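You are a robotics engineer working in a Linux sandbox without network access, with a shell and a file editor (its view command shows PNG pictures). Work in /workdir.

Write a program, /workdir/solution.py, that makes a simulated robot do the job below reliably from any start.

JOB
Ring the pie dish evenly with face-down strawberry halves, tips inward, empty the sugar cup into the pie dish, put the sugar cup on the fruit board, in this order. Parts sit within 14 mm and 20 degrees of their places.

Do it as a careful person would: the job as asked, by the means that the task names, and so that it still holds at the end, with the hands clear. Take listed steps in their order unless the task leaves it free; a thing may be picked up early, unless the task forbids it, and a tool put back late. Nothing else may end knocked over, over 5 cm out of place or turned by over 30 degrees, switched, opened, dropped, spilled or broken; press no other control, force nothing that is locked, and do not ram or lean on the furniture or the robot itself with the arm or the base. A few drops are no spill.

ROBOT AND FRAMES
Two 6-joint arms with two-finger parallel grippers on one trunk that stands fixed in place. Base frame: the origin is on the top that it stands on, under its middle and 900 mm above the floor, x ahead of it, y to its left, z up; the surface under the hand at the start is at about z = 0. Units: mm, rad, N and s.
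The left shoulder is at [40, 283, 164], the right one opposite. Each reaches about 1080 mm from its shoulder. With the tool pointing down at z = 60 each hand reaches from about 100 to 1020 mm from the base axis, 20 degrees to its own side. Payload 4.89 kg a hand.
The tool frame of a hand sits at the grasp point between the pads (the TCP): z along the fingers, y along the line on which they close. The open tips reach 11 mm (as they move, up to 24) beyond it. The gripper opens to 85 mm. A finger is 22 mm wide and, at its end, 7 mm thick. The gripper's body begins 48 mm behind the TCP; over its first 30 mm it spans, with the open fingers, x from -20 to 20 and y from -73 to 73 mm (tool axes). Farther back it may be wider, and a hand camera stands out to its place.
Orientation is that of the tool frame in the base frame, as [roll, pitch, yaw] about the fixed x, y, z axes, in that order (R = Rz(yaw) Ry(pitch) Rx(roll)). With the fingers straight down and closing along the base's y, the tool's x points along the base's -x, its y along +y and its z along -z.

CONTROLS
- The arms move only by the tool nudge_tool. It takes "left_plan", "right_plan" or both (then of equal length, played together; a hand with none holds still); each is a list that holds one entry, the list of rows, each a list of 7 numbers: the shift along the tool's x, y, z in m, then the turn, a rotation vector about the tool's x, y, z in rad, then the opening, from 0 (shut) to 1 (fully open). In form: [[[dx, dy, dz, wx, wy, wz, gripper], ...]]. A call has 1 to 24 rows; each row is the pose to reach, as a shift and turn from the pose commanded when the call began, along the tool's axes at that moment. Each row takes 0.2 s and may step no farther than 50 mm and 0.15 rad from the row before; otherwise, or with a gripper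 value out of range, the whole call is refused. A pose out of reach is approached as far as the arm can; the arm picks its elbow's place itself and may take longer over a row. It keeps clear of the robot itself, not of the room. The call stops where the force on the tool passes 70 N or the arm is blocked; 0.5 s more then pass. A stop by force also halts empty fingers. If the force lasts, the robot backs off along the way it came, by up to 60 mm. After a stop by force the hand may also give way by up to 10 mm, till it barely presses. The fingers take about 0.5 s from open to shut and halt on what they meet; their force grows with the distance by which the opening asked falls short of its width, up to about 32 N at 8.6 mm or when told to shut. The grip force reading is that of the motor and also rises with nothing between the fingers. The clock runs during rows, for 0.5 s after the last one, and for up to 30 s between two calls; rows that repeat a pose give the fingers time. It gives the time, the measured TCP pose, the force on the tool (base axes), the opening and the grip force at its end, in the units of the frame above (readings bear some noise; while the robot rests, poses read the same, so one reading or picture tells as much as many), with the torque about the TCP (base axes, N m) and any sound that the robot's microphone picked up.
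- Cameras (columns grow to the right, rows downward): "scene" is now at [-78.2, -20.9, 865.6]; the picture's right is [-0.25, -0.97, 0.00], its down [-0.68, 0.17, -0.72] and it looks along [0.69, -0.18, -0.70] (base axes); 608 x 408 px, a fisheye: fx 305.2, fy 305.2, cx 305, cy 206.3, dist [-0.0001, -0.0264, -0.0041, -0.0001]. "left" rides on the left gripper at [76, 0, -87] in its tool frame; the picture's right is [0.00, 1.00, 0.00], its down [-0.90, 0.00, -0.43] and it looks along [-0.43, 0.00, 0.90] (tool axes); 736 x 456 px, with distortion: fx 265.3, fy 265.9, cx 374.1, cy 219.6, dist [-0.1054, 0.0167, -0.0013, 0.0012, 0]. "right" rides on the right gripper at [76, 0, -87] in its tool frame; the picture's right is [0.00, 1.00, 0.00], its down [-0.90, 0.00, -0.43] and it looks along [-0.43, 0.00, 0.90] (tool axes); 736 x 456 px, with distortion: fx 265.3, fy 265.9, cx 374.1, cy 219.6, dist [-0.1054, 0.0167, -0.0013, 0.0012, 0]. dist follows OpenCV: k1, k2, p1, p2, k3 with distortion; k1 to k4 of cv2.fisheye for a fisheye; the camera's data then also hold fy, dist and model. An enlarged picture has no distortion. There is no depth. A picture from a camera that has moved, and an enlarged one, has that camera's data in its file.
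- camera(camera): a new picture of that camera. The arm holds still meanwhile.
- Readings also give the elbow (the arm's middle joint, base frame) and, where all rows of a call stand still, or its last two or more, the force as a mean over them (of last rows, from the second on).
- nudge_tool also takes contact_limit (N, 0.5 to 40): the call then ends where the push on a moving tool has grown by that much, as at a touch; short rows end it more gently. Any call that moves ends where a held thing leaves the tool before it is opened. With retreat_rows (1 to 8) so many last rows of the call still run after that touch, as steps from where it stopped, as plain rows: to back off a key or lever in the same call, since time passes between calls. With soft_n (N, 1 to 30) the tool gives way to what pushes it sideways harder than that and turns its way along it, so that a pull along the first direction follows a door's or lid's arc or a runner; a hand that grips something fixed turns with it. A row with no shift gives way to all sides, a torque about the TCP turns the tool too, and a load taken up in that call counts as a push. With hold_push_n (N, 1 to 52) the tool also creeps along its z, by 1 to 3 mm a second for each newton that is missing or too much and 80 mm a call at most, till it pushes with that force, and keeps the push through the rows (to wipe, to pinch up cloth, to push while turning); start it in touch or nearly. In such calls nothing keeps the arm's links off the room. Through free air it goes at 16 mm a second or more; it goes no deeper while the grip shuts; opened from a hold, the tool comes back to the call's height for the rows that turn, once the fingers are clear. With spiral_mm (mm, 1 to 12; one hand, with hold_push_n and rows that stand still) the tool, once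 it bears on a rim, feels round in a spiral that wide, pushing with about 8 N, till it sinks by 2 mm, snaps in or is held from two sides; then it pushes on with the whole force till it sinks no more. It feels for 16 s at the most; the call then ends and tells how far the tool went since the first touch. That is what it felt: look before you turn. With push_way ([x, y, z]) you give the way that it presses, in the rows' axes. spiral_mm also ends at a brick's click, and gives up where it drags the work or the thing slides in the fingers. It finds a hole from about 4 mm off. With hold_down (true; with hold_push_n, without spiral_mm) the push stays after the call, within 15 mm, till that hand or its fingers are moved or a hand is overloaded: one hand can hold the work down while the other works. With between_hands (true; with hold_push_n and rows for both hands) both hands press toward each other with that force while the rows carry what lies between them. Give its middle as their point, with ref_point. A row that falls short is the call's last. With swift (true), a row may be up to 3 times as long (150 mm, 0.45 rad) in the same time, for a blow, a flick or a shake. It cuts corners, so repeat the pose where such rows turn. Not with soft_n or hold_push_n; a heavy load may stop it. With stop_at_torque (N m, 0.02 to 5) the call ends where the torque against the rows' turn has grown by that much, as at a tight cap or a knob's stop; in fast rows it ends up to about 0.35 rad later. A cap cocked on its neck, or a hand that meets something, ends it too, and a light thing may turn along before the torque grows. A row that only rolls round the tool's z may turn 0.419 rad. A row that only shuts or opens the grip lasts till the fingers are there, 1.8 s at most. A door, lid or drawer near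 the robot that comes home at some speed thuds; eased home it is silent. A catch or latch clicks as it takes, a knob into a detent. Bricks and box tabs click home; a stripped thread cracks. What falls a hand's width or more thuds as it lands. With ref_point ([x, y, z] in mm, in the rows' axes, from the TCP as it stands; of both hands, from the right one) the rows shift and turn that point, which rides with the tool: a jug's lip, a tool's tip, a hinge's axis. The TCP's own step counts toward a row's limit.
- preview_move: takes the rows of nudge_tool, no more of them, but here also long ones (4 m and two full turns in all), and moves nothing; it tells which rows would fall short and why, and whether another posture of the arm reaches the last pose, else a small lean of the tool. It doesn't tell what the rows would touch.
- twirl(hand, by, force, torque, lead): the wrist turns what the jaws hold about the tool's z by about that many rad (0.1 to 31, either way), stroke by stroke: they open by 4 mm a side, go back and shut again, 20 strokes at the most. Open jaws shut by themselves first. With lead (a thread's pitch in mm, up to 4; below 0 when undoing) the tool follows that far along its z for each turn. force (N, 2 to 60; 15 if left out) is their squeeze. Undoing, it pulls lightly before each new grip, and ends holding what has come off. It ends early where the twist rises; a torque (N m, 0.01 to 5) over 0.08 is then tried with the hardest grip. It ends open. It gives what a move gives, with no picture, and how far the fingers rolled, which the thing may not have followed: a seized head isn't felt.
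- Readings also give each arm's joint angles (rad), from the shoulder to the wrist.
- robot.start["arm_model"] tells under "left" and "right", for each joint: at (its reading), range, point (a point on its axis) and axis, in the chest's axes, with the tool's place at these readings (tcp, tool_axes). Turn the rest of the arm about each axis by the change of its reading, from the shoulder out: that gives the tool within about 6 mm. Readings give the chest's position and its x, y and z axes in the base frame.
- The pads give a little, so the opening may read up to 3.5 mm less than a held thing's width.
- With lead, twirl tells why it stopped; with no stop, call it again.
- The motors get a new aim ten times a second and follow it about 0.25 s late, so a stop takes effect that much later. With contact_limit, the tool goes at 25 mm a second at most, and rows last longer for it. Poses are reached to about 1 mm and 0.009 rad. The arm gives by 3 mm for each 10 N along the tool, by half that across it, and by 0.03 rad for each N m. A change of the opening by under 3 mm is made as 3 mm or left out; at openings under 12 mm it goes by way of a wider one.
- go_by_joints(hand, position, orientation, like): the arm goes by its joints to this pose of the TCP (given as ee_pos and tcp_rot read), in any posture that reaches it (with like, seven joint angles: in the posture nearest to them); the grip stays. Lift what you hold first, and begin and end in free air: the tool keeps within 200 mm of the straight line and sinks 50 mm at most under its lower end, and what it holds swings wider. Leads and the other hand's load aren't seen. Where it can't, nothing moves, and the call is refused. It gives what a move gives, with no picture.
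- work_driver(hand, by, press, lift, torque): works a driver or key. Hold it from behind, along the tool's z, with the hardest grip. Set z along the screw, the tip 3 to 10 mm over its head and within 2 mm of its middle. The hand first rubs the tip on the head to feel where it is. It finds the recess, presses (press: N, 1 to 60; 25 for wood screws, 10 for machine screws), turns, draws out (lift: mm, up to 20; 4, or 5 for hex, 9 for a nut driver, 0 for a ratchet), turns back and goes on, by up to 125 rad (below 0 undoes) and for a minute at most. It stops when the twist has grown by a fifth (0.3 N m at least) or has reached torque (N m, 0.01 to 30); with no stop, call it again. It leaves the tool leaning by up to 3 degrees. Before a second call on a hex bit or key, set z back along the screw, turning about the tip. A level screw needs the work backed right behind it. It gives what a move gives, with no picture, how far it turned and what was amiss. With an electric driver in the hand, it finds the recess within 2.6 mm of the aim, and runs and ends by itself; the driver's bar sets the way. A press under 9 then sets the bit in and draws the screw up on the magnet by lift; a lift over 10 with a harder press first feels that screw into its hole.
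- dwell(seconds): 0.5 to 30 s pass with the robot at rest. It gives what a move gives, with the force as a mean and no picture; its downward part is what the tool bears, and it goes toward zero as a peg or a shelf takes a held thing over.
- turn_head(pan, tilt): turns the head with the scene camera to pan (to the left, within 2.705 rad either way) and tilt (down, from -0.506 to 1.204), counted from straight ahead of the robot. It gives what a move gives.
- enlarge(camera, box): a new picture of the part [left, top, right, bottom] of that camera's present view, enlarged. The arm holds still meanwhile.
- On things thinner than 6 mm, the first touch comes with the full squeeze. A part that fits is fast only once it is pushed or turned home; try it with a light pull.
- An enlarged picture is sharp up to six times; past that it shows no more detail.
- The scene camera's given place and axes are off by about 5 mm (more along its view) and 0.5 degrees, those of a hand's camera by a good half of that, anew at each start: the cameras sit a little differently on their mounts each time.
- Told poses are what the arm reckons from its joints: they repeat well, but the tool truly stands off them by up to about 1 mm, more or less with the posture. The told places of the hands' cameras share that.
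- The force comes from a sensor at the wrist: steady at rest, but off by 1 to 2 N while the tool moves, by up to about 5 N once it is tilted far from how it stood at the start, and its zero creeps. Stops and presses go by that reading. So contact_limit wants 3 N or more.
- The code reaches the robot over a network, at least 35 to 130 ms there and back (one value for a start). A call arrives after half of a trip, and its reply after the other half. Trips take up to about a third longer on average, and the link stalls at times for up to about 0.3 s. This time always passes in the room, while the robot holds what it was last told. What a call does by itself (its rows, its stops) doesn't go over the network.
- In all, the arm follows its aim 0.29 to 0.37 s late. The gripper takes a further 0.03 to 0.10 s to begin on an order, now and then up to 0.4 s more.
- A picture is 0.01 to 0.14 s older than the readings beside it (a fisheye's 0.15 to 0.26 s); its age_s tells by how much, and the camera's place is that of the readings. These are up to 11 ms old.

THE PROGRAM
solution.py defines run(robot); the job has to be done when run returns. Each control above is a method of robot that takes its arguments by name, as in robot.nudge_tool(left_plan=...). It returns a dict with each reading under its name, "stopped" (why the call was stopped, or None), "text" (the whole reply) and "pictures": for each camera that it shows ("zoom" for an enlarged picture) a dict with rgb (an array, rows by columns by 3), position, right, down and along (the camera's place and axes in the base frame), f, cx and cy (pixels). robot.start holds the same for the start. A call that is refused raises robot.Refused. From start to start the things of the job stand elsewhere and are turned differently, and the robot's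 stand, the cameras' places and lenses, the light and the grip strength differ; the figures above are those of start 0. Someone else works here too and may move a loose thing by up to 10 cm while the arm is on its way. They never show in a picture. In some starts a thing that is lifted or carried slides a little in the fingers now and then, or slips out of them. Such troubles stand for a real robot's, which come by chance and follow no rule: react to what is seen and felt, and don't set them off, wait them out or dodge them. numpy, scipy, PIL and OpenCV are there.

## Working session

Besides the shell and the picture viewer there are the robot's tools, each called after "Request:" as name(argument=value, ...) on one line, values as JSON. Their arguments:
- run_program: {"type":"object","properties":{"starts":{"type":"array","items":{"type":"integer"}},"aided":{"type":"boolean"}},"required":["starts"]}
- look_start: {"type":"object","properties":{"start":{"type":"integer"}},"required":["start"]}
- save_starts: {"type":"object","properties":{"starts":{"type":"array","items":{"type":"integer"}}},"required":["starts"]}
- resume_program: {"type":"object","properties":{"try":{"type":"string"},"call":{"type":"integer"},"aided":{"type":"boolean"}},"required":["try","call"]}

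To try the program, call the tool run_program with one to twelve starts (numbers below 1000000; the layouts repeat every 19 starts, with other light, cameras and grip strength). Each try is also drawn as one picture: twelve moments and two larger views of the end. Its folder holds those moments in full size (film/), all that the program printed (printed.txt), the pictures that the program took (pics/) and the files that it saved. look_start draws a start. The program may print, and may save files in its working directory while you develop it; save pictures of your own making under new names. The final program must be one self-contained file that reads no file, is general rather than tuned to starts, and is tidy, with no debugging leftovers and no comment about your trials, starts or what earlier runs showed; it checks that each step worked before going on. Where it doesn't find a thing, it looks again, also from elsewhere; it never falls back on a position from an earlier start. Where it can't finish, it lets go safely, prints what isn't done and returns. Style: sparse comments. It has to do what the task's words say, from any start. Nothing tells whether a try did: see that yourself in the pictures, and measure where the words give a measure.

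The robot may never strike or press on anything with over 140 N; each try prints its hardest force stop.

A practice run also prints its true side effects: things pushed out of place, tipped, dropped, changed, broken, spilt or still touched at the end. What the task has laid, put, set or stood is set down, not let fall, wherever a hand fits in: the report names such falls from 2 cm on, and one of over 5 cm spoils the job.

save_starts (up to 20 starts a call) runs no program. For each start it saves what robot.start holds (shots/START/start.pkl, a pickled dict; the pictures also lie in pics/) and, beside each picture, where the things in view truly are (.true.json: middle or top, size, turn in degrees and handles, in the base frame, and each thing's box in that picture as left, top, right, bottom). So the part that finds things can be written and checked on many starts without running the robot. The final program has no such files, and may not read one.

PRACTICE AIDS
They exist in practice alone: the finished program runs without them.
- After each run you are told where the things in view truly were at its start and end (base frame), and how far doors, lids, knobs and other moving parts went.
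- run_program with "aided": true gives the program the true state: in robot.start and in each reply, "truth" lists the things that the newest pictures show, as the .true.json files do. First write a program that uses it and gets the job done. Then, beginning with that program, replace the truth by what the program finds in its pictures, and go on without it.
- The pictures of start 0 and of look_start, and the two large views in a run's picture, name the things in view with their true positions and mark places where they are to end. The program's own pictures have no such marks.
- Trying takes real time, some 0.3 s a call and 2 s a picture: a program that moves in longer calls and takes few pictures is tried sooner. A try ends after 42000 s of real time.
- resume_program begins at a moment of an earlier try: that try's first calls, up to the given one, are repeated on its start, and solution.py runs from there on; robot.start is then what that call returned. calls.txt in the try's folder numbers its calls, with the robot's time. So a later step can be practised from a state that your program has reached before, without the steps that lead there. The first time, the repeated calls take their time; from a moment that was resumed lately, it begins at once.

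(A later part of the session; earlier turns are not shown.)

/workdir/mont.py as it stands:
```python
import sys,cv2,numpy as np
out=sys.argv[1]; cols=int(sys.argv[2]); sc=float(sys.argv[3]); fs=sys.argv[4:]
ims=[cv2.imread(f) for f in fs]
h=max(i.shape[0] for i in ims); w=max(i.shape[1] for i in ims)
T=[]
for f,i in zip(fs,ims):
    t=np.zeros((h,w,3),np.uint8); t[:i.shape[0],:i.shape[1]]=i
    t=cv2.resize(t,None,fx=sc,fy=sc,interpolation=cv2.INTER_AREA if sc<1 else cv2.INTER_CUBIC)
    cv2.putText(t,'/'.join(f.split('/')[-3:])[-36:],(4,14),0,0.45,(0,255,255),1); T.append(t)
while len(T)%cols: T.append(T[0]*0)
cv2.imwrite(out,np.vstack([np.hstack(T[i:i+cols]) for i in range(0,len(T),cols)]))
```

```bash
cd /workdir && cat drop.py && cat src/dev.py && ls runs/035_start117 | head -30 && grep -n -i -E "grip|move|SLIP|drop" runs/035_start117/log.txt | head -60
```

```text
# practice only: lets halves fall at awkward places
DROPS = dict(left=3, rng=None)
_lay = Job.lay_half
def lay_half(self, arm, place, flip, lift, insist=False):
    if DROPS['rng'] is None: DROPS['rng'] = np.random.default_rng(int(abs(self.robot.start['pictures']['left']['f'] * 1000)) + SEED)
    rng = DROPS['rng']
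    if not DROPS['left'] or rng.random() > 0.5 or self.level_at(place[0]) != FLOOR_Z or self.level_at(arm.xy) == FLOOR_Z:
        return _lay(self, arm, place, flip, lift, insist)
    DROPS['left'] -= 1
    xy, yaw = grip_point(*place), place[1] + np.pi + flip
    a = np.r_[arm.xy, arm.unwound(arm.xy, arm.yaw)]; b = np.r_[xy, arm.unwound(xy, yaw)]
    path = np.linspace(a, b, 200); kind = rng.choice(KINDS)
    d = dist(path[:, :2], self.dish)
    ok = dict(rim=np.abs(d - 101) < 22, dish=(d < 80), edge=np.abs(off_board(self.board, path[:, :2])) < 14, any=d > 0)[kind]
    k = rng.choice(np.nonzero(ok)[0]) if ok.any() else 100
    n = int(max(dist(a[:2], b[:2]) / 30, abs(a[2] - b[2]) / 0.13)) + 1
    rows = np.linspace(a, b, n + 1); i = min(max(int(round(k / 199 * n)), 1), n)
    rows = (rows + (path[k] - rows[i]))[max(i - 12, 0):i + 3]
    arm.go(rows[0][:2], CARRY_Z, rows[0][2], 0.0, step=30)
    arm.play([(np.r_[p[:2], CARRY_Z], tool_axes(p[2]), HOLD_GAP if j < min(i, 12) - 1 else 41) for j, p in enumerate(rows[1:])])
    arm.play([(arm.pos, arm.axes, 41)] * 2)
    log('DROP', kind, path[k][:2], 'd', d[k]); arm.squeeze = 0
    return False
Job.lay_half = lay_half
_lay_ring = Job.lay_ring
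def work(self):
    yield 'ring'
    self.first_look(); self.calibrate(self.arm, self.outside); self.lay_ring(); log('RING DONE')
Job.work = work
SEED = 2; KINDS = ['rim', 'dish', 'dish', 'edge', 'any']


import pickle, time
np.set_printoptions(precision=1, suppress=True, linewidth=200)
DEV = dict(tag='', rec=None, lines=[])
def tag(t): DEV['tag'] = t
def fmt(a):
    if isinstance(a, (float, np.floating)): return f'{a:.3g}' if abs(a) < 1 else f'{a:.1f}'
    if isinstance(a, (list, tuple)): return '(' + ' '.join(map(fmt, a)) + ')'
    return str(a)
def log(*a):
    r = DEV['rec']
    if r is None: return
    with open('log.txt', 'a') as f: f.write(f"{r.last['t']:6.1f} c{r.calls} p{r.n-1} " + ' '.join(map(fmt, a)) + '\n')
def check(name, xy, half=None):
    r = DEV['rec']
    if r is None: return
    T = [t for t in (r.truth or []) if t['name'] == name]
    if not T:
        log('   =', name, np.array(xy), *([np.degrees(half.tip), 'z', half.z, 'fit', half.misfit] if half else [])); return
    t = min(T, key=lambda t: dist(t['centre'][:2], xy))
    log('   ?', name, np.array(xy), 'err', xy - t['centre'][:2], *([np.degrees(wrap(half.tip - np.radians(t['yaw'] + 90 + 180 * (t['tilt'] > 150)))), 'UP' * half.face_up, 'tilt', t['tilt'], 'z', half.z, 'fit', half.misfit] if half else []))
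class Rec:
    def __init__(s, robot):
        s.r = robot; s.start = robot.start; s.Refused = robot.Refused; s.last = robot.start; s.n = 0; s.calls = 0
        s.truth = robot.start.get('truth'); s.known = {}; DEV['rec'] = s; s.mounts = {}
    def __getattr__(s, name):
        f = getattr(s.r, name)
        def call(**kw):
            out = f(**kw); s.calls += 1
            if 'left_ee_pos' in out: s.last = out
            if 'sound' in out.get('text', '') or 'thud' in out.get('text', ''): log('SOUND', [l for l in out['text'].split('\n') if 'sound' in l or 'thud' in l])
            if out.get('pictures'):
                s.truth = out.get('truth')
                for t in s.truth or []:
                    if t['name'] in ('pie dish', 'fruit board', 'sugar cup'):
                        o = s.known.get(t['name'])
                        if o is not None and dist(o, t['centre']) > 1.5: log('MOVED', t['name'], o, t['centre'], t['tilt'])
                        s.known[t['name']] = t['centre']
                for t in s.truth or []:
                    if t['name'] == 'strawberry half' and t['tilt'] > 6 and tuple(t['centre']) not in s.known: s.known[tuple(t['centre'])] = 1; log('TILTED', t['centre'], t['tilt'], t['yaw'])
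            for c, p in out.get('pictures', {}).items():
                q = {k: v for k, v in p.items() if k != 'rgb'}
                cv2.imwrite(f"p{s.n:03d}_{DEV['tag']}.png", p['rgb'][..., ::-1])
                pickle.dump(dict(pic=q, cam=kw.get('camera'), zoom=c == 'zoom', truth=out.get('truth'), read={k: v for k, v in s.last.items() if k not in ('pictures', 'truth', 'text')}), open(f"p{s.n:03d}_{DEV['tag']}.pkl", 'wb')); s.n += 1
            return out
        return call
calls.txt
film
film.png
log.txt
p000_survey.pkl
p000_survey.png
p001_survey.pkl
p001_survey.png
p002_survey.pkl
p002_survey.png
p003_survey.pkl
p003_survey.png
p004_dish.pkl
p004_dish.png
p005_board.pkl
p005_board.png
p006_calib.pkl
p006_calib.png
p007_calib.pkl
p007_calib.png
p008_calib.pkl
p008_calib.png
p009_dish.pkl
p009_dish.png
p010_hover.pkl
p010_hover.png
p011_dish.pkl
p011_dish.png
p012_board.pkl
p012_board.png
21:  41.2 c20 p9 move left [614.  142.4] -> [ 638.  -146.2] flip 0 
26:  58.8 c29 p10 grip 34.7 0
27:  60.7 c30 p10 grip2 30.1 0.3
39:  68.6 c36 p12 move left [623.9  80.4] -> [658.5 -98.8] flip 3.1 
43:  83.1 c44 p13 grip 33.6 11.1
44:  88.8 c48 p13 DROP dish [651.  -79.7] d 72.8
45:  88.8 c48 p13 SLIPPED [652.1 -79.4  71.2]
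63: 101.7 c57 p17 move right [611.6  10.9] -> [ 702.7 -191.1] flip 0 
69: 135.4 c73 p21 grip 31.2 0.1
70: 137.5 c74 p21 grip2 28.0 9.0
71: 142.5 c78 p21 DROP rim [629.4 -40.8] d 116.2
72: 142.5 c78 p21 SLIPPED [652.9 -91.8  70.9]
90: 154.6 c87 p25 move right [610.2  20.7] -> [ 696.2 -192. ] flip 0 
94: 163.8 c94 p26 grip 31.7 0.2
96: 166.4 c95 p26 grip2 27.5 0.1
114: 181.6 c105 p30 move right [684.  124.1] -> [ 739.7 -121.7] flip 0 
119: 194.0 c113 p31 grip 31.2 0.1
120: 195.9 c114 p31 grip2 28.5 6.6
121: 200.9 c118 p31 DROP edge [708.4  54.2] d 194.3
122: 200.9 c118 p31 SLIPPED [720.6  -0.3  71.8]
140: 211.6 c127 p35 move right [682.9 126.4] -> [ 739.8 -122.3] flip 0 
144: 222.0 c135 p36 grip 30.7 0.4
145: 223.9 c136 p36 grip2 28.0 10.5
151: 237.6 c147 p38 move right [686.8 185.8] -> [ 637.4 -132.8] flip 0 
156: 251.5 c155 p39 grip 33.3 0
157: 253.4 c156 p39 grip2 29.1 0.1
174: 267.0 c166 p43 move right [590.8 206.4] -> [ 735.3 -168.3] flip 0 
178: 281.1 c174 p44 grip 32.8 5.7
180: 284.1 c176 p44 SLIPPED [642.6  91.5  72.1]
197: 295.3 c185 p48 move left [664.1 248. ] -> [708.6 -89.8] flip 0 
201: 310.9 c194 p49 grip 33.3 8.9
208: 325.4 c205 p51 move left [593.2 266.9] -> [ 653.5 -177.6] flip 0 
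212: 342.0 c214 p52 grip 33.3 9.0
250: 408.8 c253 p62 move left [695.9 189.2] -> [662.7 -95.1] flip 3.1 
254: 419.8 c261 p63 grip 31.7 0.1
255: 421.9 c262 p63 grip2 27.5 5.9
808:1328.5 c749 p201 move left [603.3 159.7] -> [ 637.8 -134.5] flip 3.1 
812:1338.8 c757 p202 grip 31.2 0.1
813:1340.9 c758 p202 grip2 28.5 7.5
823:1356.4 c769 p204 move right [621.7 112.2] -> [ 736. -167.] flip 0 
827:1375.0 c778 p205 grip 32.8 5.6
1118:1910.1 c1069 p287 move right [706.8 -89. ] -> [666.   84.9] flip 0 
1122:1920.8 c1077 p288 grip 32.8 9.9
```

```bash
cd /workdir && sed -n 1,45p runs/035_start117/log.txt | cut -c1-220; sed -n 24,40p runs/035_start117/calls.txt | cut -c1-400; cat runs/035_start117/printed.txt | head
```

```text
   3.2 c6 p3 board 0.847
   3.2 c6 p3    ? fruit board [641.  176.4] err [-1.  -3.6]
   3.2 c6 p3 cups ([ 672.5 -337. ] [624.5 531.5] [582.5 254. ])
   3.2 c6 p3    ? sugar cup [ 672.5 -337. ] err [-3.5 -1. ]
   3.2 c6 p3 dishes (([ 690.5 -140.5] 1.2) ([ 441.5 -526. ] 0.731) ([ 626. -559.] 0.603))
   3.2 c6 p3    ? pie dish [ 690.5 -140.5] err [-0.5 -0.5]
  16.7 c9 p4 dish 1.6
  16.7 c9 p4    ? pie dish [ 688.5 -139.7] err [-2.5  0.3]
  24.3 c12 p5 board 0.851
  24.3 c12 p5    ? fruit board [641.  176.4] err [-1.  -3.6]
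  24.3 c12 p5    ? strawberry half [685.2 119.5] err [ 0.2 -3.5] 0.202  tilt 0 z 12.0 fit 0.274
  24.3 c12 p5    ? strawberry half [688.2 182.1] err [ 0.2 -3.9] -0.608  tilt 0 z 12.0 fit 0.636
  24.3 c12 p5    ? strawberry half [665.  244.5] err [-0.  -3.5] -0.172  tilt 0 z 12.0 fit 0.314
  24.3 c12 p5    ? strawberry half [624.1  76.7] err [ 1.1 -4.3] -0.211  tilt 0 z 12.0 fit 0.393
  24.3 c12 p5    ? strawberry half [614.  142.4] err [-0.  -3.6] -0.116  tilt 0 z 12.0 fit 0.409
  24.3 c12 p5    ? strawberry half [594.  263.6] err [ 0.  -3.4] 1.0  tilt 0 z 12.0 fit 0.43
  24.3 c12 p5    ? strawberry half [590.1 201.9] err [-0.9 -3.1] 0.0424  tilt 0 z 12.0 fit 0.435
  37.9 c18 p8 calib left 21 0.396 [ 2.1 -1.5  0.2] [-0.3  0.3  0. ]
  41.2 c20 p9 dish 1.8
  41.2 c20 p9    ? pie dish [ 690.7 -140.3] err [-0.3 -0.3]
  41.2 c20 p9 move left [614.  142.4] -> [ 638.  -146.2] flip 0 
  51.4 c24 p10    ? strawberry half [613.2 146.5] err [-0.8  0.5] -1.0  tilt 0 z 12.0 fit 0.376
  56.1 c27 p10 stopped [605.4 146.3  32.9] stopped in row 6 (left hand): the force on the tool changed by as much as was asked; the commanded pose now li
  56.1 c27 p10 touch -0.8 47.0
  58.8 c29 p10 stopped [605.6 146.3  35.4] stopped in row 2 (left hand): the held thing left the tool; the commanded pose is now the measured one
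  58.8 c29 p10 grip 34.7 0
  60.7 c30 p10 grip2 30.1 0.3
  65.8 c34 p11 dish 1.8
  65.8 c34 p11    ? pie dish [ 691.5 -140.2] err [ 0.5 -0.2]
  68.6 c36 p12 board 0.86
  68.6 c36 p12    ? fruit board [642.  180.4] err [-0.   0.4]
  68.6 c36 p12    ? strawberry half [623.9  80.4] err [ 0.9 -0.6] -0.883  tilt 0 z 12.0 fit 0.231
  68.6 c36 p12    ? strawberry half [614.3 146.3] err [0.3 0.3] -1.2  tilt 0 z 12.0 fit 1.2
  68.6 c36 p12    ? strawberry half [590.2 205.5] err [-0.8  0.5] 1.0  tilt 0 z 12.0 fit 0.491
  68.6 c36 p12    ? strawberry half [593.8 267.1] err [-0.2  0.1] 1.2  tilt 0 z 12.0 fit 0.288
  68.6 c36 p12    ? strawberry half [685.1 123.2] err [0.1 0.2] -0.212  tilt 0 z 12.0 fit 0.575
  68.6 c36 p12    ? strawberry half [688.4 186. ] err [0.4 0. ] -0.438  tilt 0 z 12.0 fit 0.349
  68.6 c36 p12    ? strawberry half [665.  247.9] err [ 0.  -0.1] -0.769  tilt 0 z 12.0 fit 0.32
  68.6 c36 p12 move left [623.9  80.4] -> [658.5 -98.8] flip 3.1 
  75.6 c39 p13    ? strawberry half [623.8  81.1] err [0.8 0.1] 0.596  tilt 0 z 12.0 fit 0.414
  80.5 c42 p13 stopped [616.8  83.4  33. ] stopped in row 6 (left hand): the force on the tool changed by as much as was asked; the commanded pose now li
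  80.5 c42 p13 touch -0.7 47.0
  83.1 c44 p13 grip 33.6 11.1
  88.8 c48 p13 DROP dish [651.  -79.7] d 72.8
  88.8 c48 p13 SLIPPED [652.1 -79.4  71.2]
24 51.5 s enlarge
25 52.5 s nudge_tool
26 54.4 s nudge_tool
27 56.1 s nudge_tool
28 57.0 s nudge_tool
29 58.8 s nudge_tool
30 60.7 s nudge_tool
31 62.0 s nudge_tool
32 63.5 s nudge_tool
33 65.8 s nudge_tool
34 65.9 s enlarge
35 68.6 s nudge_tool
36 68.7 s enlarge
37 74.7 s nudge_tool
38 75.6 s nudge_tool
39 75.7 s enlarge
40 76.6 s nudge_tool
Not done from this step on: ring (the halves would not stay in their places)
```

```bash
cd /workdir && grep -h -E " grip2? " runs/0[2-3]*_start*/log.txt | awk '{print $4}' | sort | uniq -c; for d in runs/0[2-3]*_start*; do n=$(grep -c " grip2 " $d/log.txt 2>/dev/null); [ "$n" != "0" ] && [ -n "$n" ] && echo $d $n; done
```

```text
    398 grip
      8 grip2
runs/035_start117 8
```

```bash
cd /workdir && for d in runs/0[2-3]*_start*; do [ -f $d/log.txt ] && echo "$d $(grep -E ' grip ' $d/log.txt | awk '{printf "%s/%s ", $5, $6}' | cut -c1-150)"; done | grep / | awk 'NF>1'; ls exp*; head -60 exp6_tail.py
```

```text
runs/024_start2 33.9/7.6 33.9/7.0 33.9/7.4 33.9/8.7 33.9/7.6 33.9/6.3 33.9/6.9 33.9/7.7 34.3/9.2 34.6/9.8 33.9/8.0 34.6/8.8 34.6/9.9 33.9/8.6 
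runs/024_start4 34.0/9.6 34.0/10.9 34.4/8.9 34.0/10.7 34.4/9.0 34.0/8.5 34.0/7.4 34.9/10.1 34.9/11.4 34.0/9.8 34.0/9.5 
runs/024_start6 34.4/7.7 34.4/8.2 34.0/8.1 34.0/6.2 34.0/6.2 34.4/8.5 34.0/7.3 34.4/7.6 34.9/8.6 35.3/8.9 34.4/8.7 
runs/025_start2 33.9/6.4 33.9/6.7 33.9/7.8 33.9/7.1 33.9/7.7 33.9/6.1 33.9/8.3 33.9/8.9 34.3/9.7 34.6/9.0 33.9/8.8 33.9/7.4 
runs/025_start6 34.4/7.4 34.4/7.7 34.4/6.6 34.4/6.1 34.4/7.7 34.0/8.1 34.4/7.0 34.0/8.6 34.4/7.0 34.4/6.6 34.4/8.1 34.4/8.4 34.9/8.6 34.9/9.1 34.0/7.7 
runs/025_start8 34.4/7.3 34.4/7.7 33.9/7.0 34.4/6.9 33.9/7.6 34.4/6.8 33.9/8.2 34.4/6.7 34.7/8.3 34.7/9.5 34.4/7.3 34.7/8.1 34.7/8.9 34.4/7.7 
runs/026_start14 34.1/9.4 34.1/7.5 34.1/9.0 34.8/9.6 34.5/8.8 34.1/7.9 34.1/7.3 34.5/8.3 34.1/8.4 34.5/8.3 34.1/9.1 
runs/026_start15 33.6/8.7 33.6/8.7 33.9/9.8 33.9/10.4 33.6/9.4 33.6/9.4 33.6/9.4 
runs/026_start16 34.4/10.0 34.0/10.3 34.0/10.6 34.0/7.8 34.0/9.8 34.0/10.4 34.0/10.5 
runs/026_start17 34.0/9.2 34.0/9.7 33.5/10.0 34.0/9.7 34.0/9.4 34.0/8.7 34.0/8.7 
runs/026_start18 34.1/8.1 34.1/7.3 34.3/7.4 34.1/9.1 34.1/7.8 34.1/8.2 34.3/8.2 34.3/7.0 34.1/7.8 34.8/8.5 33.6/7.7 
runs/026_start7 34.4/9.8 34.0/9.1 34.0/9.3 34.0/7.0 34.0/6.9 34.4/9.2 34.0/9.3 35.3/10.2 
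runs/027_start0 34.3/7.8 33.9/8.4 34.3/8.2 34.3/7.8 33.9/7.5 34.3/7.4 33.9/7.6 
runs/027_start14 34.1/9.6 34.1/7.6 34.1/8.8 34.1/8.6 34.5/8.8 34.5/8.0 34.1/9.8 34.1/7.6 
runs/027_start18 34.1/8.3 34.1/7.5 34.1/6.2 33.6/6.6 34.1/8.4 34.1/8.0 34.1/7.4 34.1/7.8 
runs/027_start7 34.4/10.1 34.4/8.7 34.4/9.5 34.0/7.6 34.0/9.6 34.0/9.6 34.4/9.2 34.4/9.3 34.4/9.8 
runs/028_start101 34.1/6.7 34.1/7.1 34.3/7.5 34.1/6.7 34.1/6.9 34.1/7.0 34.1/5.9 
runs/028_start102 34.0/9.6 34.0/10.3 34.4/8.8 34.0/9.3 34.4/8.3 34.4/8.6 34.0/10.0 
runs/028_start103 34.5/8.2 34.5/8.4 34.1/7.6 34.1/8.3 34.1/7.6 34.1/8.0 34.1/8.3 34.1/8.2 
runs/028_start104 34.0/8.3 34.0/8.1 34.4/8.6 34.4/8.3 34.0/7.9 34.0/8.8 34.0/8.2 34.0/8.6 34.0/8.2 
runs/028_start105 34.0/12.8 34.0/9.4 34.4/9.7 34.0/9.8 34.0/12.0 34.4/10.5 34.0/10.0 
runs/028_start106 34.4/7.7 34.4/8.4 34.4/8.5 33.9/8.6 34.4/8.0 34.4/7.7 34.4/8.4 
runs/028_start107 34.0/11.9 34.0/12.6 34.0/12.0 34.0/12.3 34.0/9.9 34.0/12.3 33.6/8.6 
runs/028_start108 33.6/11.3 33.6/12.7 34.0/12.5 33.6/11.5 33.6/13.3 33.6/12.3 33.6/12.4 
runs/029_start109 33.7/11.5 34.0/9.5 34.0/9.1 34.0/9.1 34.0/8.8 33.7/11.5 33.7/11.4 34.4/10.2 34.4/12.3 34.0/9.6 34.4/9.9 34.4/10.2 33.7/10.9 
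runs/029_start110 33.5/9.2 34.1/10.6 34.1/10.2 34.1/9.6 34.1/9.9 34.1/10.2 34.1/10.5 33.5/8.9 34.5/10.6 34.8/11.1 33.5/9.6 34.5/10.7 34.8/12.2 34.1/12.2 
runs/029_start111 34.4/8.8 34.4/8.4 34.4/8.5 33.9/9.0 34.4/9.1 34.4/8.8 33.9/8.3 33.9/9.1 34.4/9.5 34.7/9.5 34.7/9.7 33.9/9.3 34.7/10.7 34.7/10.0 33.9/9.0 
runs/029_start112 34.3/9.0 34.3/8.9 34.9/9.2 34.3/7.8 34.3/7.4 34.0/6.7 34.0/8.8 34.0/8.7 34.3/9.0 34.0/8.6 34.0/9.1 34.9/9.3 34.9/9.1 34.0/9.4 34.0/8.7 34.9/9.4 35.2/8
runs/029_start113 34.1/12.1 34.1/11.3 34.3/9.0 34.1/11.7 34.1/12.0 34.1/11.3 34.1/9.0 34.1/11.6 34.1/9.7 34.1/11.6 34.3/10.1 
runs/029_start114 34.5/6.7 34.5/8.2 35.2/8.6 34.5/7.6 34.1/7.8 34.5/5.7 34.5/7.3 35.2/8.7 34.8/9.2 34.5/7.2 35.2/8.4 34.5/8.2 35.2/8.8 34.5/7.0 34.1/7.6 34.5/6.9 
runs/031_start109 33.7/8.8 34.4/9.9 34.4/11.3 33.7/8.8 
runs/034_start109 34.7/12.9 34.0/9.5 
runs/035_start115 34.3/9.0 34.1/9.6 34.3/8.4 34.3/7.9 34.1/6.7 34.1/7.4 34.3/8.7 34.1/8.4 34.8/9.3 34.8/10.3 34.1/9.5 34.8/9.2 34.8/10.8 34.1/9.4 
runs/035_start116 34.4/8.6 34.4/8.3 34.4/10.6 34.0/8.4 34.4/9.2 34.4/9.1 34.0/10.1 34.4/8.6 34.0/10.2 34.8/9.1 34.8/10.0 34.4/8.6 
runs/035_start117 34.7/0 33.6/11.1 31.2/0.1 31.7/0.2 31.2/0.1 30.7/0.4 33.3/0 32.8/5.7 33.3/8.9 33.3/9.0 31.7/0.1 31.2/0.1 32.8/5.6 32.8/9.9 
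runs/035_start118 34.0/9.0 34.3/9.4 34.0/8.6 34.0/8.6 34.0/8.8 34.0/9.4 34.0/8.2 34.3/9.5 34.0/8.0 34.3/9.9 34.0/7.3 34.0/8.4 34.0/8.4 
runs/035_start119 33.4/9.7 33.8/8.2 33.4/7.8 33.8/7.8 33.4/10.0 33.8/8.7 33.4/7.1 33.4/7.8 34.6/10.3 34.6/10.7 33.4/9.4 35.0/9.3 34.6/10.1 33.8/7.8 
runs/035_start120 34.4/7.6 34.4/6.9 34.4/7.3 34.4/7.4 34.4/7.3 34.4/7.6 34.4/6.9 35.2/8.8 35.2/7.8 34.4/7.0 34.4/7.3 35.2/7.6 35.2/7.7 34.4/6.7 34.4/6.9 34.4/7.3 
exp1.py
exp10.py
exp11.py
exp12.py
exp13.py
exp2.py
exp3.py
exp4_tail.py
exp5_tail.py
exp6_tail.py
exp7_tail.py
exp8_tail.py
exp9_tail.py

def log(*a): pass
def run(robot):
    arms=[Arm(robot,'left'),Arm(robot,'right')]
    T=[t for t in robot.start['truth'] if t['name']=='strawberry half']
    mid=np.mean([t['centre'][:2] for t in T],0)
    arm=min(arms,key=lambda a:dist(a.base,mid))
    for o in arms:
        if o is not arm: o.park()
    rng=np.random.default_rng(int(abs(mid[0]*7)))
    out=open('exp.txt','w'); ground=None
    for t,cfg in zip(T,[CFG[i] for i in rng.permutation(len(CFG))]):
        xy=np.array(t['centre'][:2],float); tip=np.radians(t['yaw']+90)
        yaw=min((tip,tip+np.pi),key=lambda y:abs(wrap(y-arm.heading(xy))))
        p=xy-7.5*unit(tip)
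        arm.travel(p,70,yaw,gap=47)
        arm.go(p,12+tips(47)+5,yaw,0.0,step=8); arm.go(p,12+tips(47)-4,yaw,0.0,step=1.5,touch=3)
        ground=arm.z-tips(47)+tips(34)
        w=cfg['w']; res=[]; notes=[]
        for k in range(N):
            y=yaw+rng.uniform(-.05,.05); q=p+rng.uniform(-1.5,1.5)*unit(tip)+rng.uniform(-1,1)*unit(tip+np.pi/2)
            arm.go(q,ground+cfg['top'],y,0.0,gap=44,step=10); arm.grip(w); f0=arm.squeeze
            ok=arm.go(q,ground+cfg['h'],y,0.0,step=cfg['step'])
            r=[arm.gap,arm.squeeze,arm.z-ground]; res.append(r+[arm.gap+arm.squeeze/4.3+0.65*(arm.z-ground)])
            if not ok or f0>0.6: notes.append(f'{k}:{"S" if not ok else ""}f0={f0}')
            if k%5==4:
                z=arm.z; ok=arm.go(q,z+20,y,0.0,step=10); notes.append(f'L{arm.squeeze}{"" if ok else "S"}')
                if not arm.go(q,z+0.5,y,0.0,step=3,touch=3): notes.append('stop')
            arm.grip(44)
        a=np.array(res)
        print(list(cfg.values()),'gap %.1f F %.1f [%.1f %.1f] h %.1f'%(a[:,0].mean(),a[:,1].mean(),a[:,1].min(),a[:,1].max(),a[:,2].mean()),'width first %.1f last %.1f min %.1f'%(a[:4,3].mean(),a[-4:,3].mean(),a[:,3].min()),' '.join(notes),file=out,flush=True)
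        arm.go(z=70)
N=20
CFG=[dict(w=33.5,top=9,h=-1,step=1.5),
     dict(w=33.5,top=9,h=-1,step=3),
     dict(w=33,top=10,h=-0.5,step=2),
     dict(w=32,top=11,h=0.5,step=1.5),
     dict(w=32,top=11,h=0.5,step=3),
     dict(w=31,top=12,h=2,step=2),
     dict(w=30,top=13,h=3.5,step=2)]
```

```bash
cd /workdir && python3 mont.py /tmp/m.png 2 0.7 runs/035_start117/p010_hover.png runs/035_start117/p012_board.png runs/035_start117/p021_hover.png runs/035_start117/p031_hover.png && ls runs/035_start117/film | head -20
```

```text
00_0s.png
01_66s.png
02_124s.png
03_180s.png
04_281s.png
05_442s.png
06_679s.png
07_889s.png
08_1098s.png
09_1283s.png
10_1581s.png
11_1940s.png
```

View /tmp/m.png

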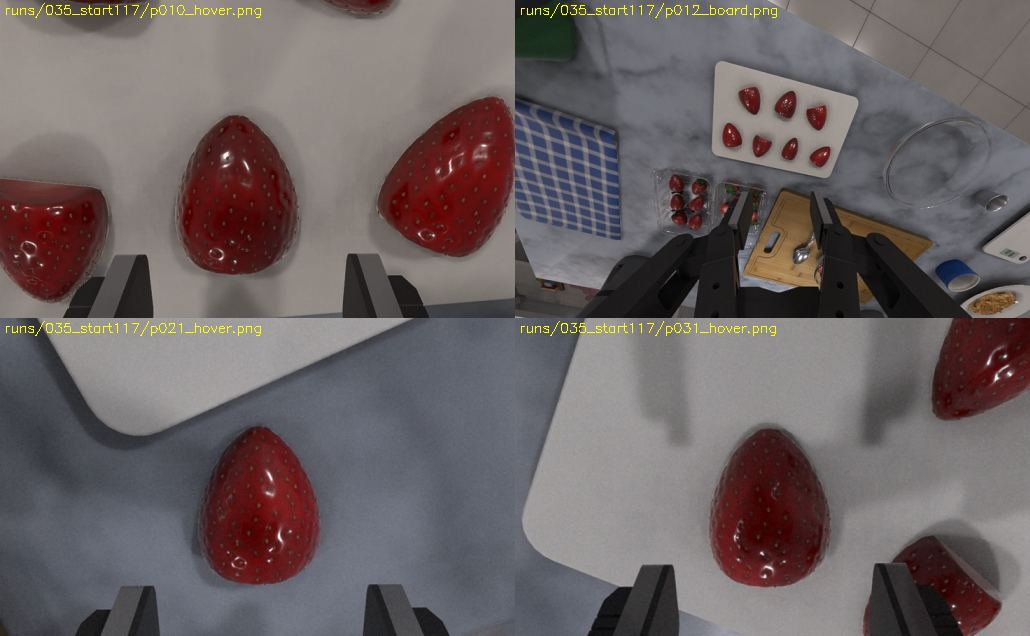

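```bash
cd /workdir && tail -40 exp7_tail.py; echo ------; tail -45 exp8_tail.py; echo -----; tail -40 exp9_tail.py
```

```text
def log(*a): pass
def run(robot):
    arms=[Arm(robot,'left'),Arm(robot,'right')]
    T=[t for t in robot.start['truth'] if t['name']=='strawberry half']
    mid=np.mean([t['centre'][:2] for t in T],0)
    arm=min(arms,key=lambda a:dist(a.base,mid))
    for o in arms:
        if o is not arm: o.park()
    rng=np.random.default_rng(int(abs(mid[0]*7))+SEED)
    out=open('exp.txt','w')
    for t,cfg in zip(T,[CFG[i] for i in rng.permutation(len(CFG))]):
        xy=np.array(t['centre'][:2],float); tip=np.radians(t['yaw']+90)
        yaw=min((tip,tip+np.pi),key=lambda y:abs(wrap(y-arm.heading(xy))))
        p=xy-7.5*unit(tip)
        arm.travel(p,70,yaw,gap=47)
        arm.go(p,12+tips(47)+5,yaw,0.0,step=8); arm.go(p,12+tips(47)-4,yaw,0.0,step=1.5,touch=3)
        z=arm.z-tips(47)+tips(34)+0.7
        arm.go(p,z,yaw,0.0); arm.grip(40,36.2)
        res=[]; seq=cfg['seq']
        for k in range(N):
            if cfg['off']:
                arm.grip(seq[0])
                y=yaw+cfg['off']*rng.uniform(-.05,.05); q=p+rng.uniform(-1.5,1.5)*unit(tip)+cfg['off']*rng.uniform(-1,1)*unit(tip+np.pi/2)
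                arm.go(q,z,y,0.0)
            arm.asked_gap=seq[-1]
            ok=arm.play([(arm.pos,arm.axes,w) for w in seq for _ in range(2)])
            est=arm.gap+arm.squeeze/4.3; res.append((arm.gap,arm.squeeze,est))
            if not ok or (k>2 and est<np.median([r[2] for r in res])-1.0): break
        a=np.array(res); last=res[-1]
        arm.grip(37,32.5) if len(res)<N else None
        print(cfg,'n',len(res),'gap %.1f F %.1f w %.1f'%tuple(np.median(a,0)),'last',last[:2],'' if ok else 'S','after %.1f/%.1f'%(arm.gap+arm.squeeze/4.3,arm.squeeze),file=out,flush=True)
        arm.grip(44); arm.go(z=70)
N=25; SEED=0
CFG=[dict(seq=[44,34.3],off=0),dict(seq=[44,33],off=0),dict(seq=[38.9,34.3],off=0),dict(seq=[37.6,33],off=0),
     dict(seq=[44,33],off=1),dict(seq=[38.5,33],off=0.7),dict(seq=[44,36,39.3,33],off=1)]
------

def log(*a): pass
def run(robot):
    arms=[Arm(robot,'left'),Arm(robot,'right')]
    T=[t for t in robot.start['truth'] if t['name']=='strawberry half']
    mid=np.mean([t['centre'][:2] for t in T],0)
    arm=min(arms,key=lambda a:dist(a.base,mid))
    for o in arms:
        if o is not arm: o.park()
    rng=np.random.default_rng(int(abs(mid[0]*7))+SEED)
    out=open('exp.txt','w')
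    for t,cfg in zip(T,[CFG[i] for i in rng.permutation(len(CFG))]):
        xy=np.array(t['centre'][:2],float); tip=np.radians(t['yaw']+90)
        yaw=min((tip,tip+np.pi),key=lambda y:abs(wrap(y-arm.heading(xy))))
        p=xy-7.5*unit(tip)
        arm.travel(p,70,yaw,gap=47)
        arm.go(p,12+tips(47)+5,yaw,0.0,step=8); arm.go(p,12+tips(47)-4,yaw,0.0,step=1.5,touch=3)
        z=arm.z-tips(47)+tips(34)+0.7
        arm.go(p,z,yaw,0.0); arm.grip(40,36.2)
        res=[]; seq=cfg['seq']
        for k in range(N):
            if cfg['off']:
                arm.grip(seq[0])
                y=yaw+cfg['off']*rng.uniform(-.05,.05); q=p+rng.uniform(-1.5,1.5)*unit(tip)+cfg['off']*rng.uniform(-1,1)*unit(tip+np.pi/2)
                arm.go(q,z,y,0.0)
            arm.asked_gap=seq[-1]
            ok=arm.play([(arm.pos,arm.axes,w) for w in seq for _ in range(2)])
            est=arm.gap+arm.squeeze/4.3; res.append((arm.gap,arm.squeeze,est))
            if not ok or est<33.8: break
        a=np.array(res); last=res[-1]
        arm.grip(37,32.5) if len(res)<N else None
        print(cfg,'n',len(res),'gap %.1f F %.1f w %.1f'%tuple(np.median(a,0)),'Fq',np.percentile(a[:,1],[0,25,75,100]).round(1),'last',last[:2],'' if ok else 'S','after %.1f/%.1f'%(arm.gap+arm.squeeze/4.3,arm.squeeze),file=out,flush=True)
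        arm.grip(44); arm.go(z=70)
N=40; SEED=1
CFG=[dict(seq=[44,35.6],off=0),dict(seq=[44,35.3],off=0),dict(seq=[44,35.0],off=0),dict(seq=[44,32],off=0),
     dict(seq=[44,31],off=0),dict(seq=[44,30],off=0),dict(seq=[38.5,35.3],off=0)]
-----

def log(*a): pass
def run(robot):
    arms=[Arm(robot,'left'),Arm(robot,'right')]
    T=[t for t in robot.start['truth'] if t['name']=='strawberry half']
    mid=np.mean([t['centre'][:2] for t in T],0)
    arm=min(arms,key=lambda a:dist(a.base,mid))
    for o in arms:
        if o is not arm: o.park()
    rng=np.random.default_rng(int(abs(mid[0]*7))+SEED)
    out=open('exp.txt','w')
    for t,cfg in zip(T,[CFG[i] for i in rng.permutation(len(CFG))]):
        xy=np.array(t['centre'][:2],float); tip=np.radians(t['yaw']+90)
        yaw=min((tip,tip+np.pi),key=lambda y:abs(wrap(y-arm.heading(xy))))
        p=xy-7.5*unit(tip)
        arm.travel(p,70,yaw,gap=47)
        arm.go(p,12+tips(47)+5,yaw,0.0,step=8); arm.go(p,12+tips(47)-4,yaw,0.0,step=1.5,touch=3)
        z=arm.z-tips(47)+tips(34)+0.7
        arm.go(p,z,yaw,0.0); arm.grip(40,36.2)
        res=[]; seq=cfg['seq']
        for k in range(N):
            if cfg['off']:
                arm.grip(seq[0])
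                y=yaw+cfg['off']*rng.uniform(-.05,.05); q=p+rng.uniform(-1.5,1.5)*unit(tip)+cfg['off']*rng.uniform(-1,1)*unit(tip+np.pi/2)
                arm.go(q,z,y,0.0)
            arm.asked_gap=seq[-1]
            ok=arm.play([(arm.pos,arm.axes,w) for w in seq for _ in range(2)])
            est=arm.gap+arm.squeeze/4.3; res.append((arm.gap,arm.squeeze,est))
            if not ok or est<33.8: break
        a=np.array(res); last=res[-1]
        arm.grip(37,32.5) if len(res)<N else None
        print(cfg,'n',len(res),'gap %.1f F %.1f w %.1f'%tuple(np.median(a,0)),'Fq',np.percentile(a[:,1],[0,25,75,100]).round(1),'last',last[:2],'' if ok else 'S','after %.1f/%.1f'%(arm.gap+arm.squeeze/4.3,arm.squeeze),file=out,flush=True)
        arm.grip(44); arm.go(z=70)
N=30; SEED=2
CFG=[dict(seq=[47,w],off=1) for w in (32.5,32,31.6,31.6,31.2,31.2,30.6)]
```

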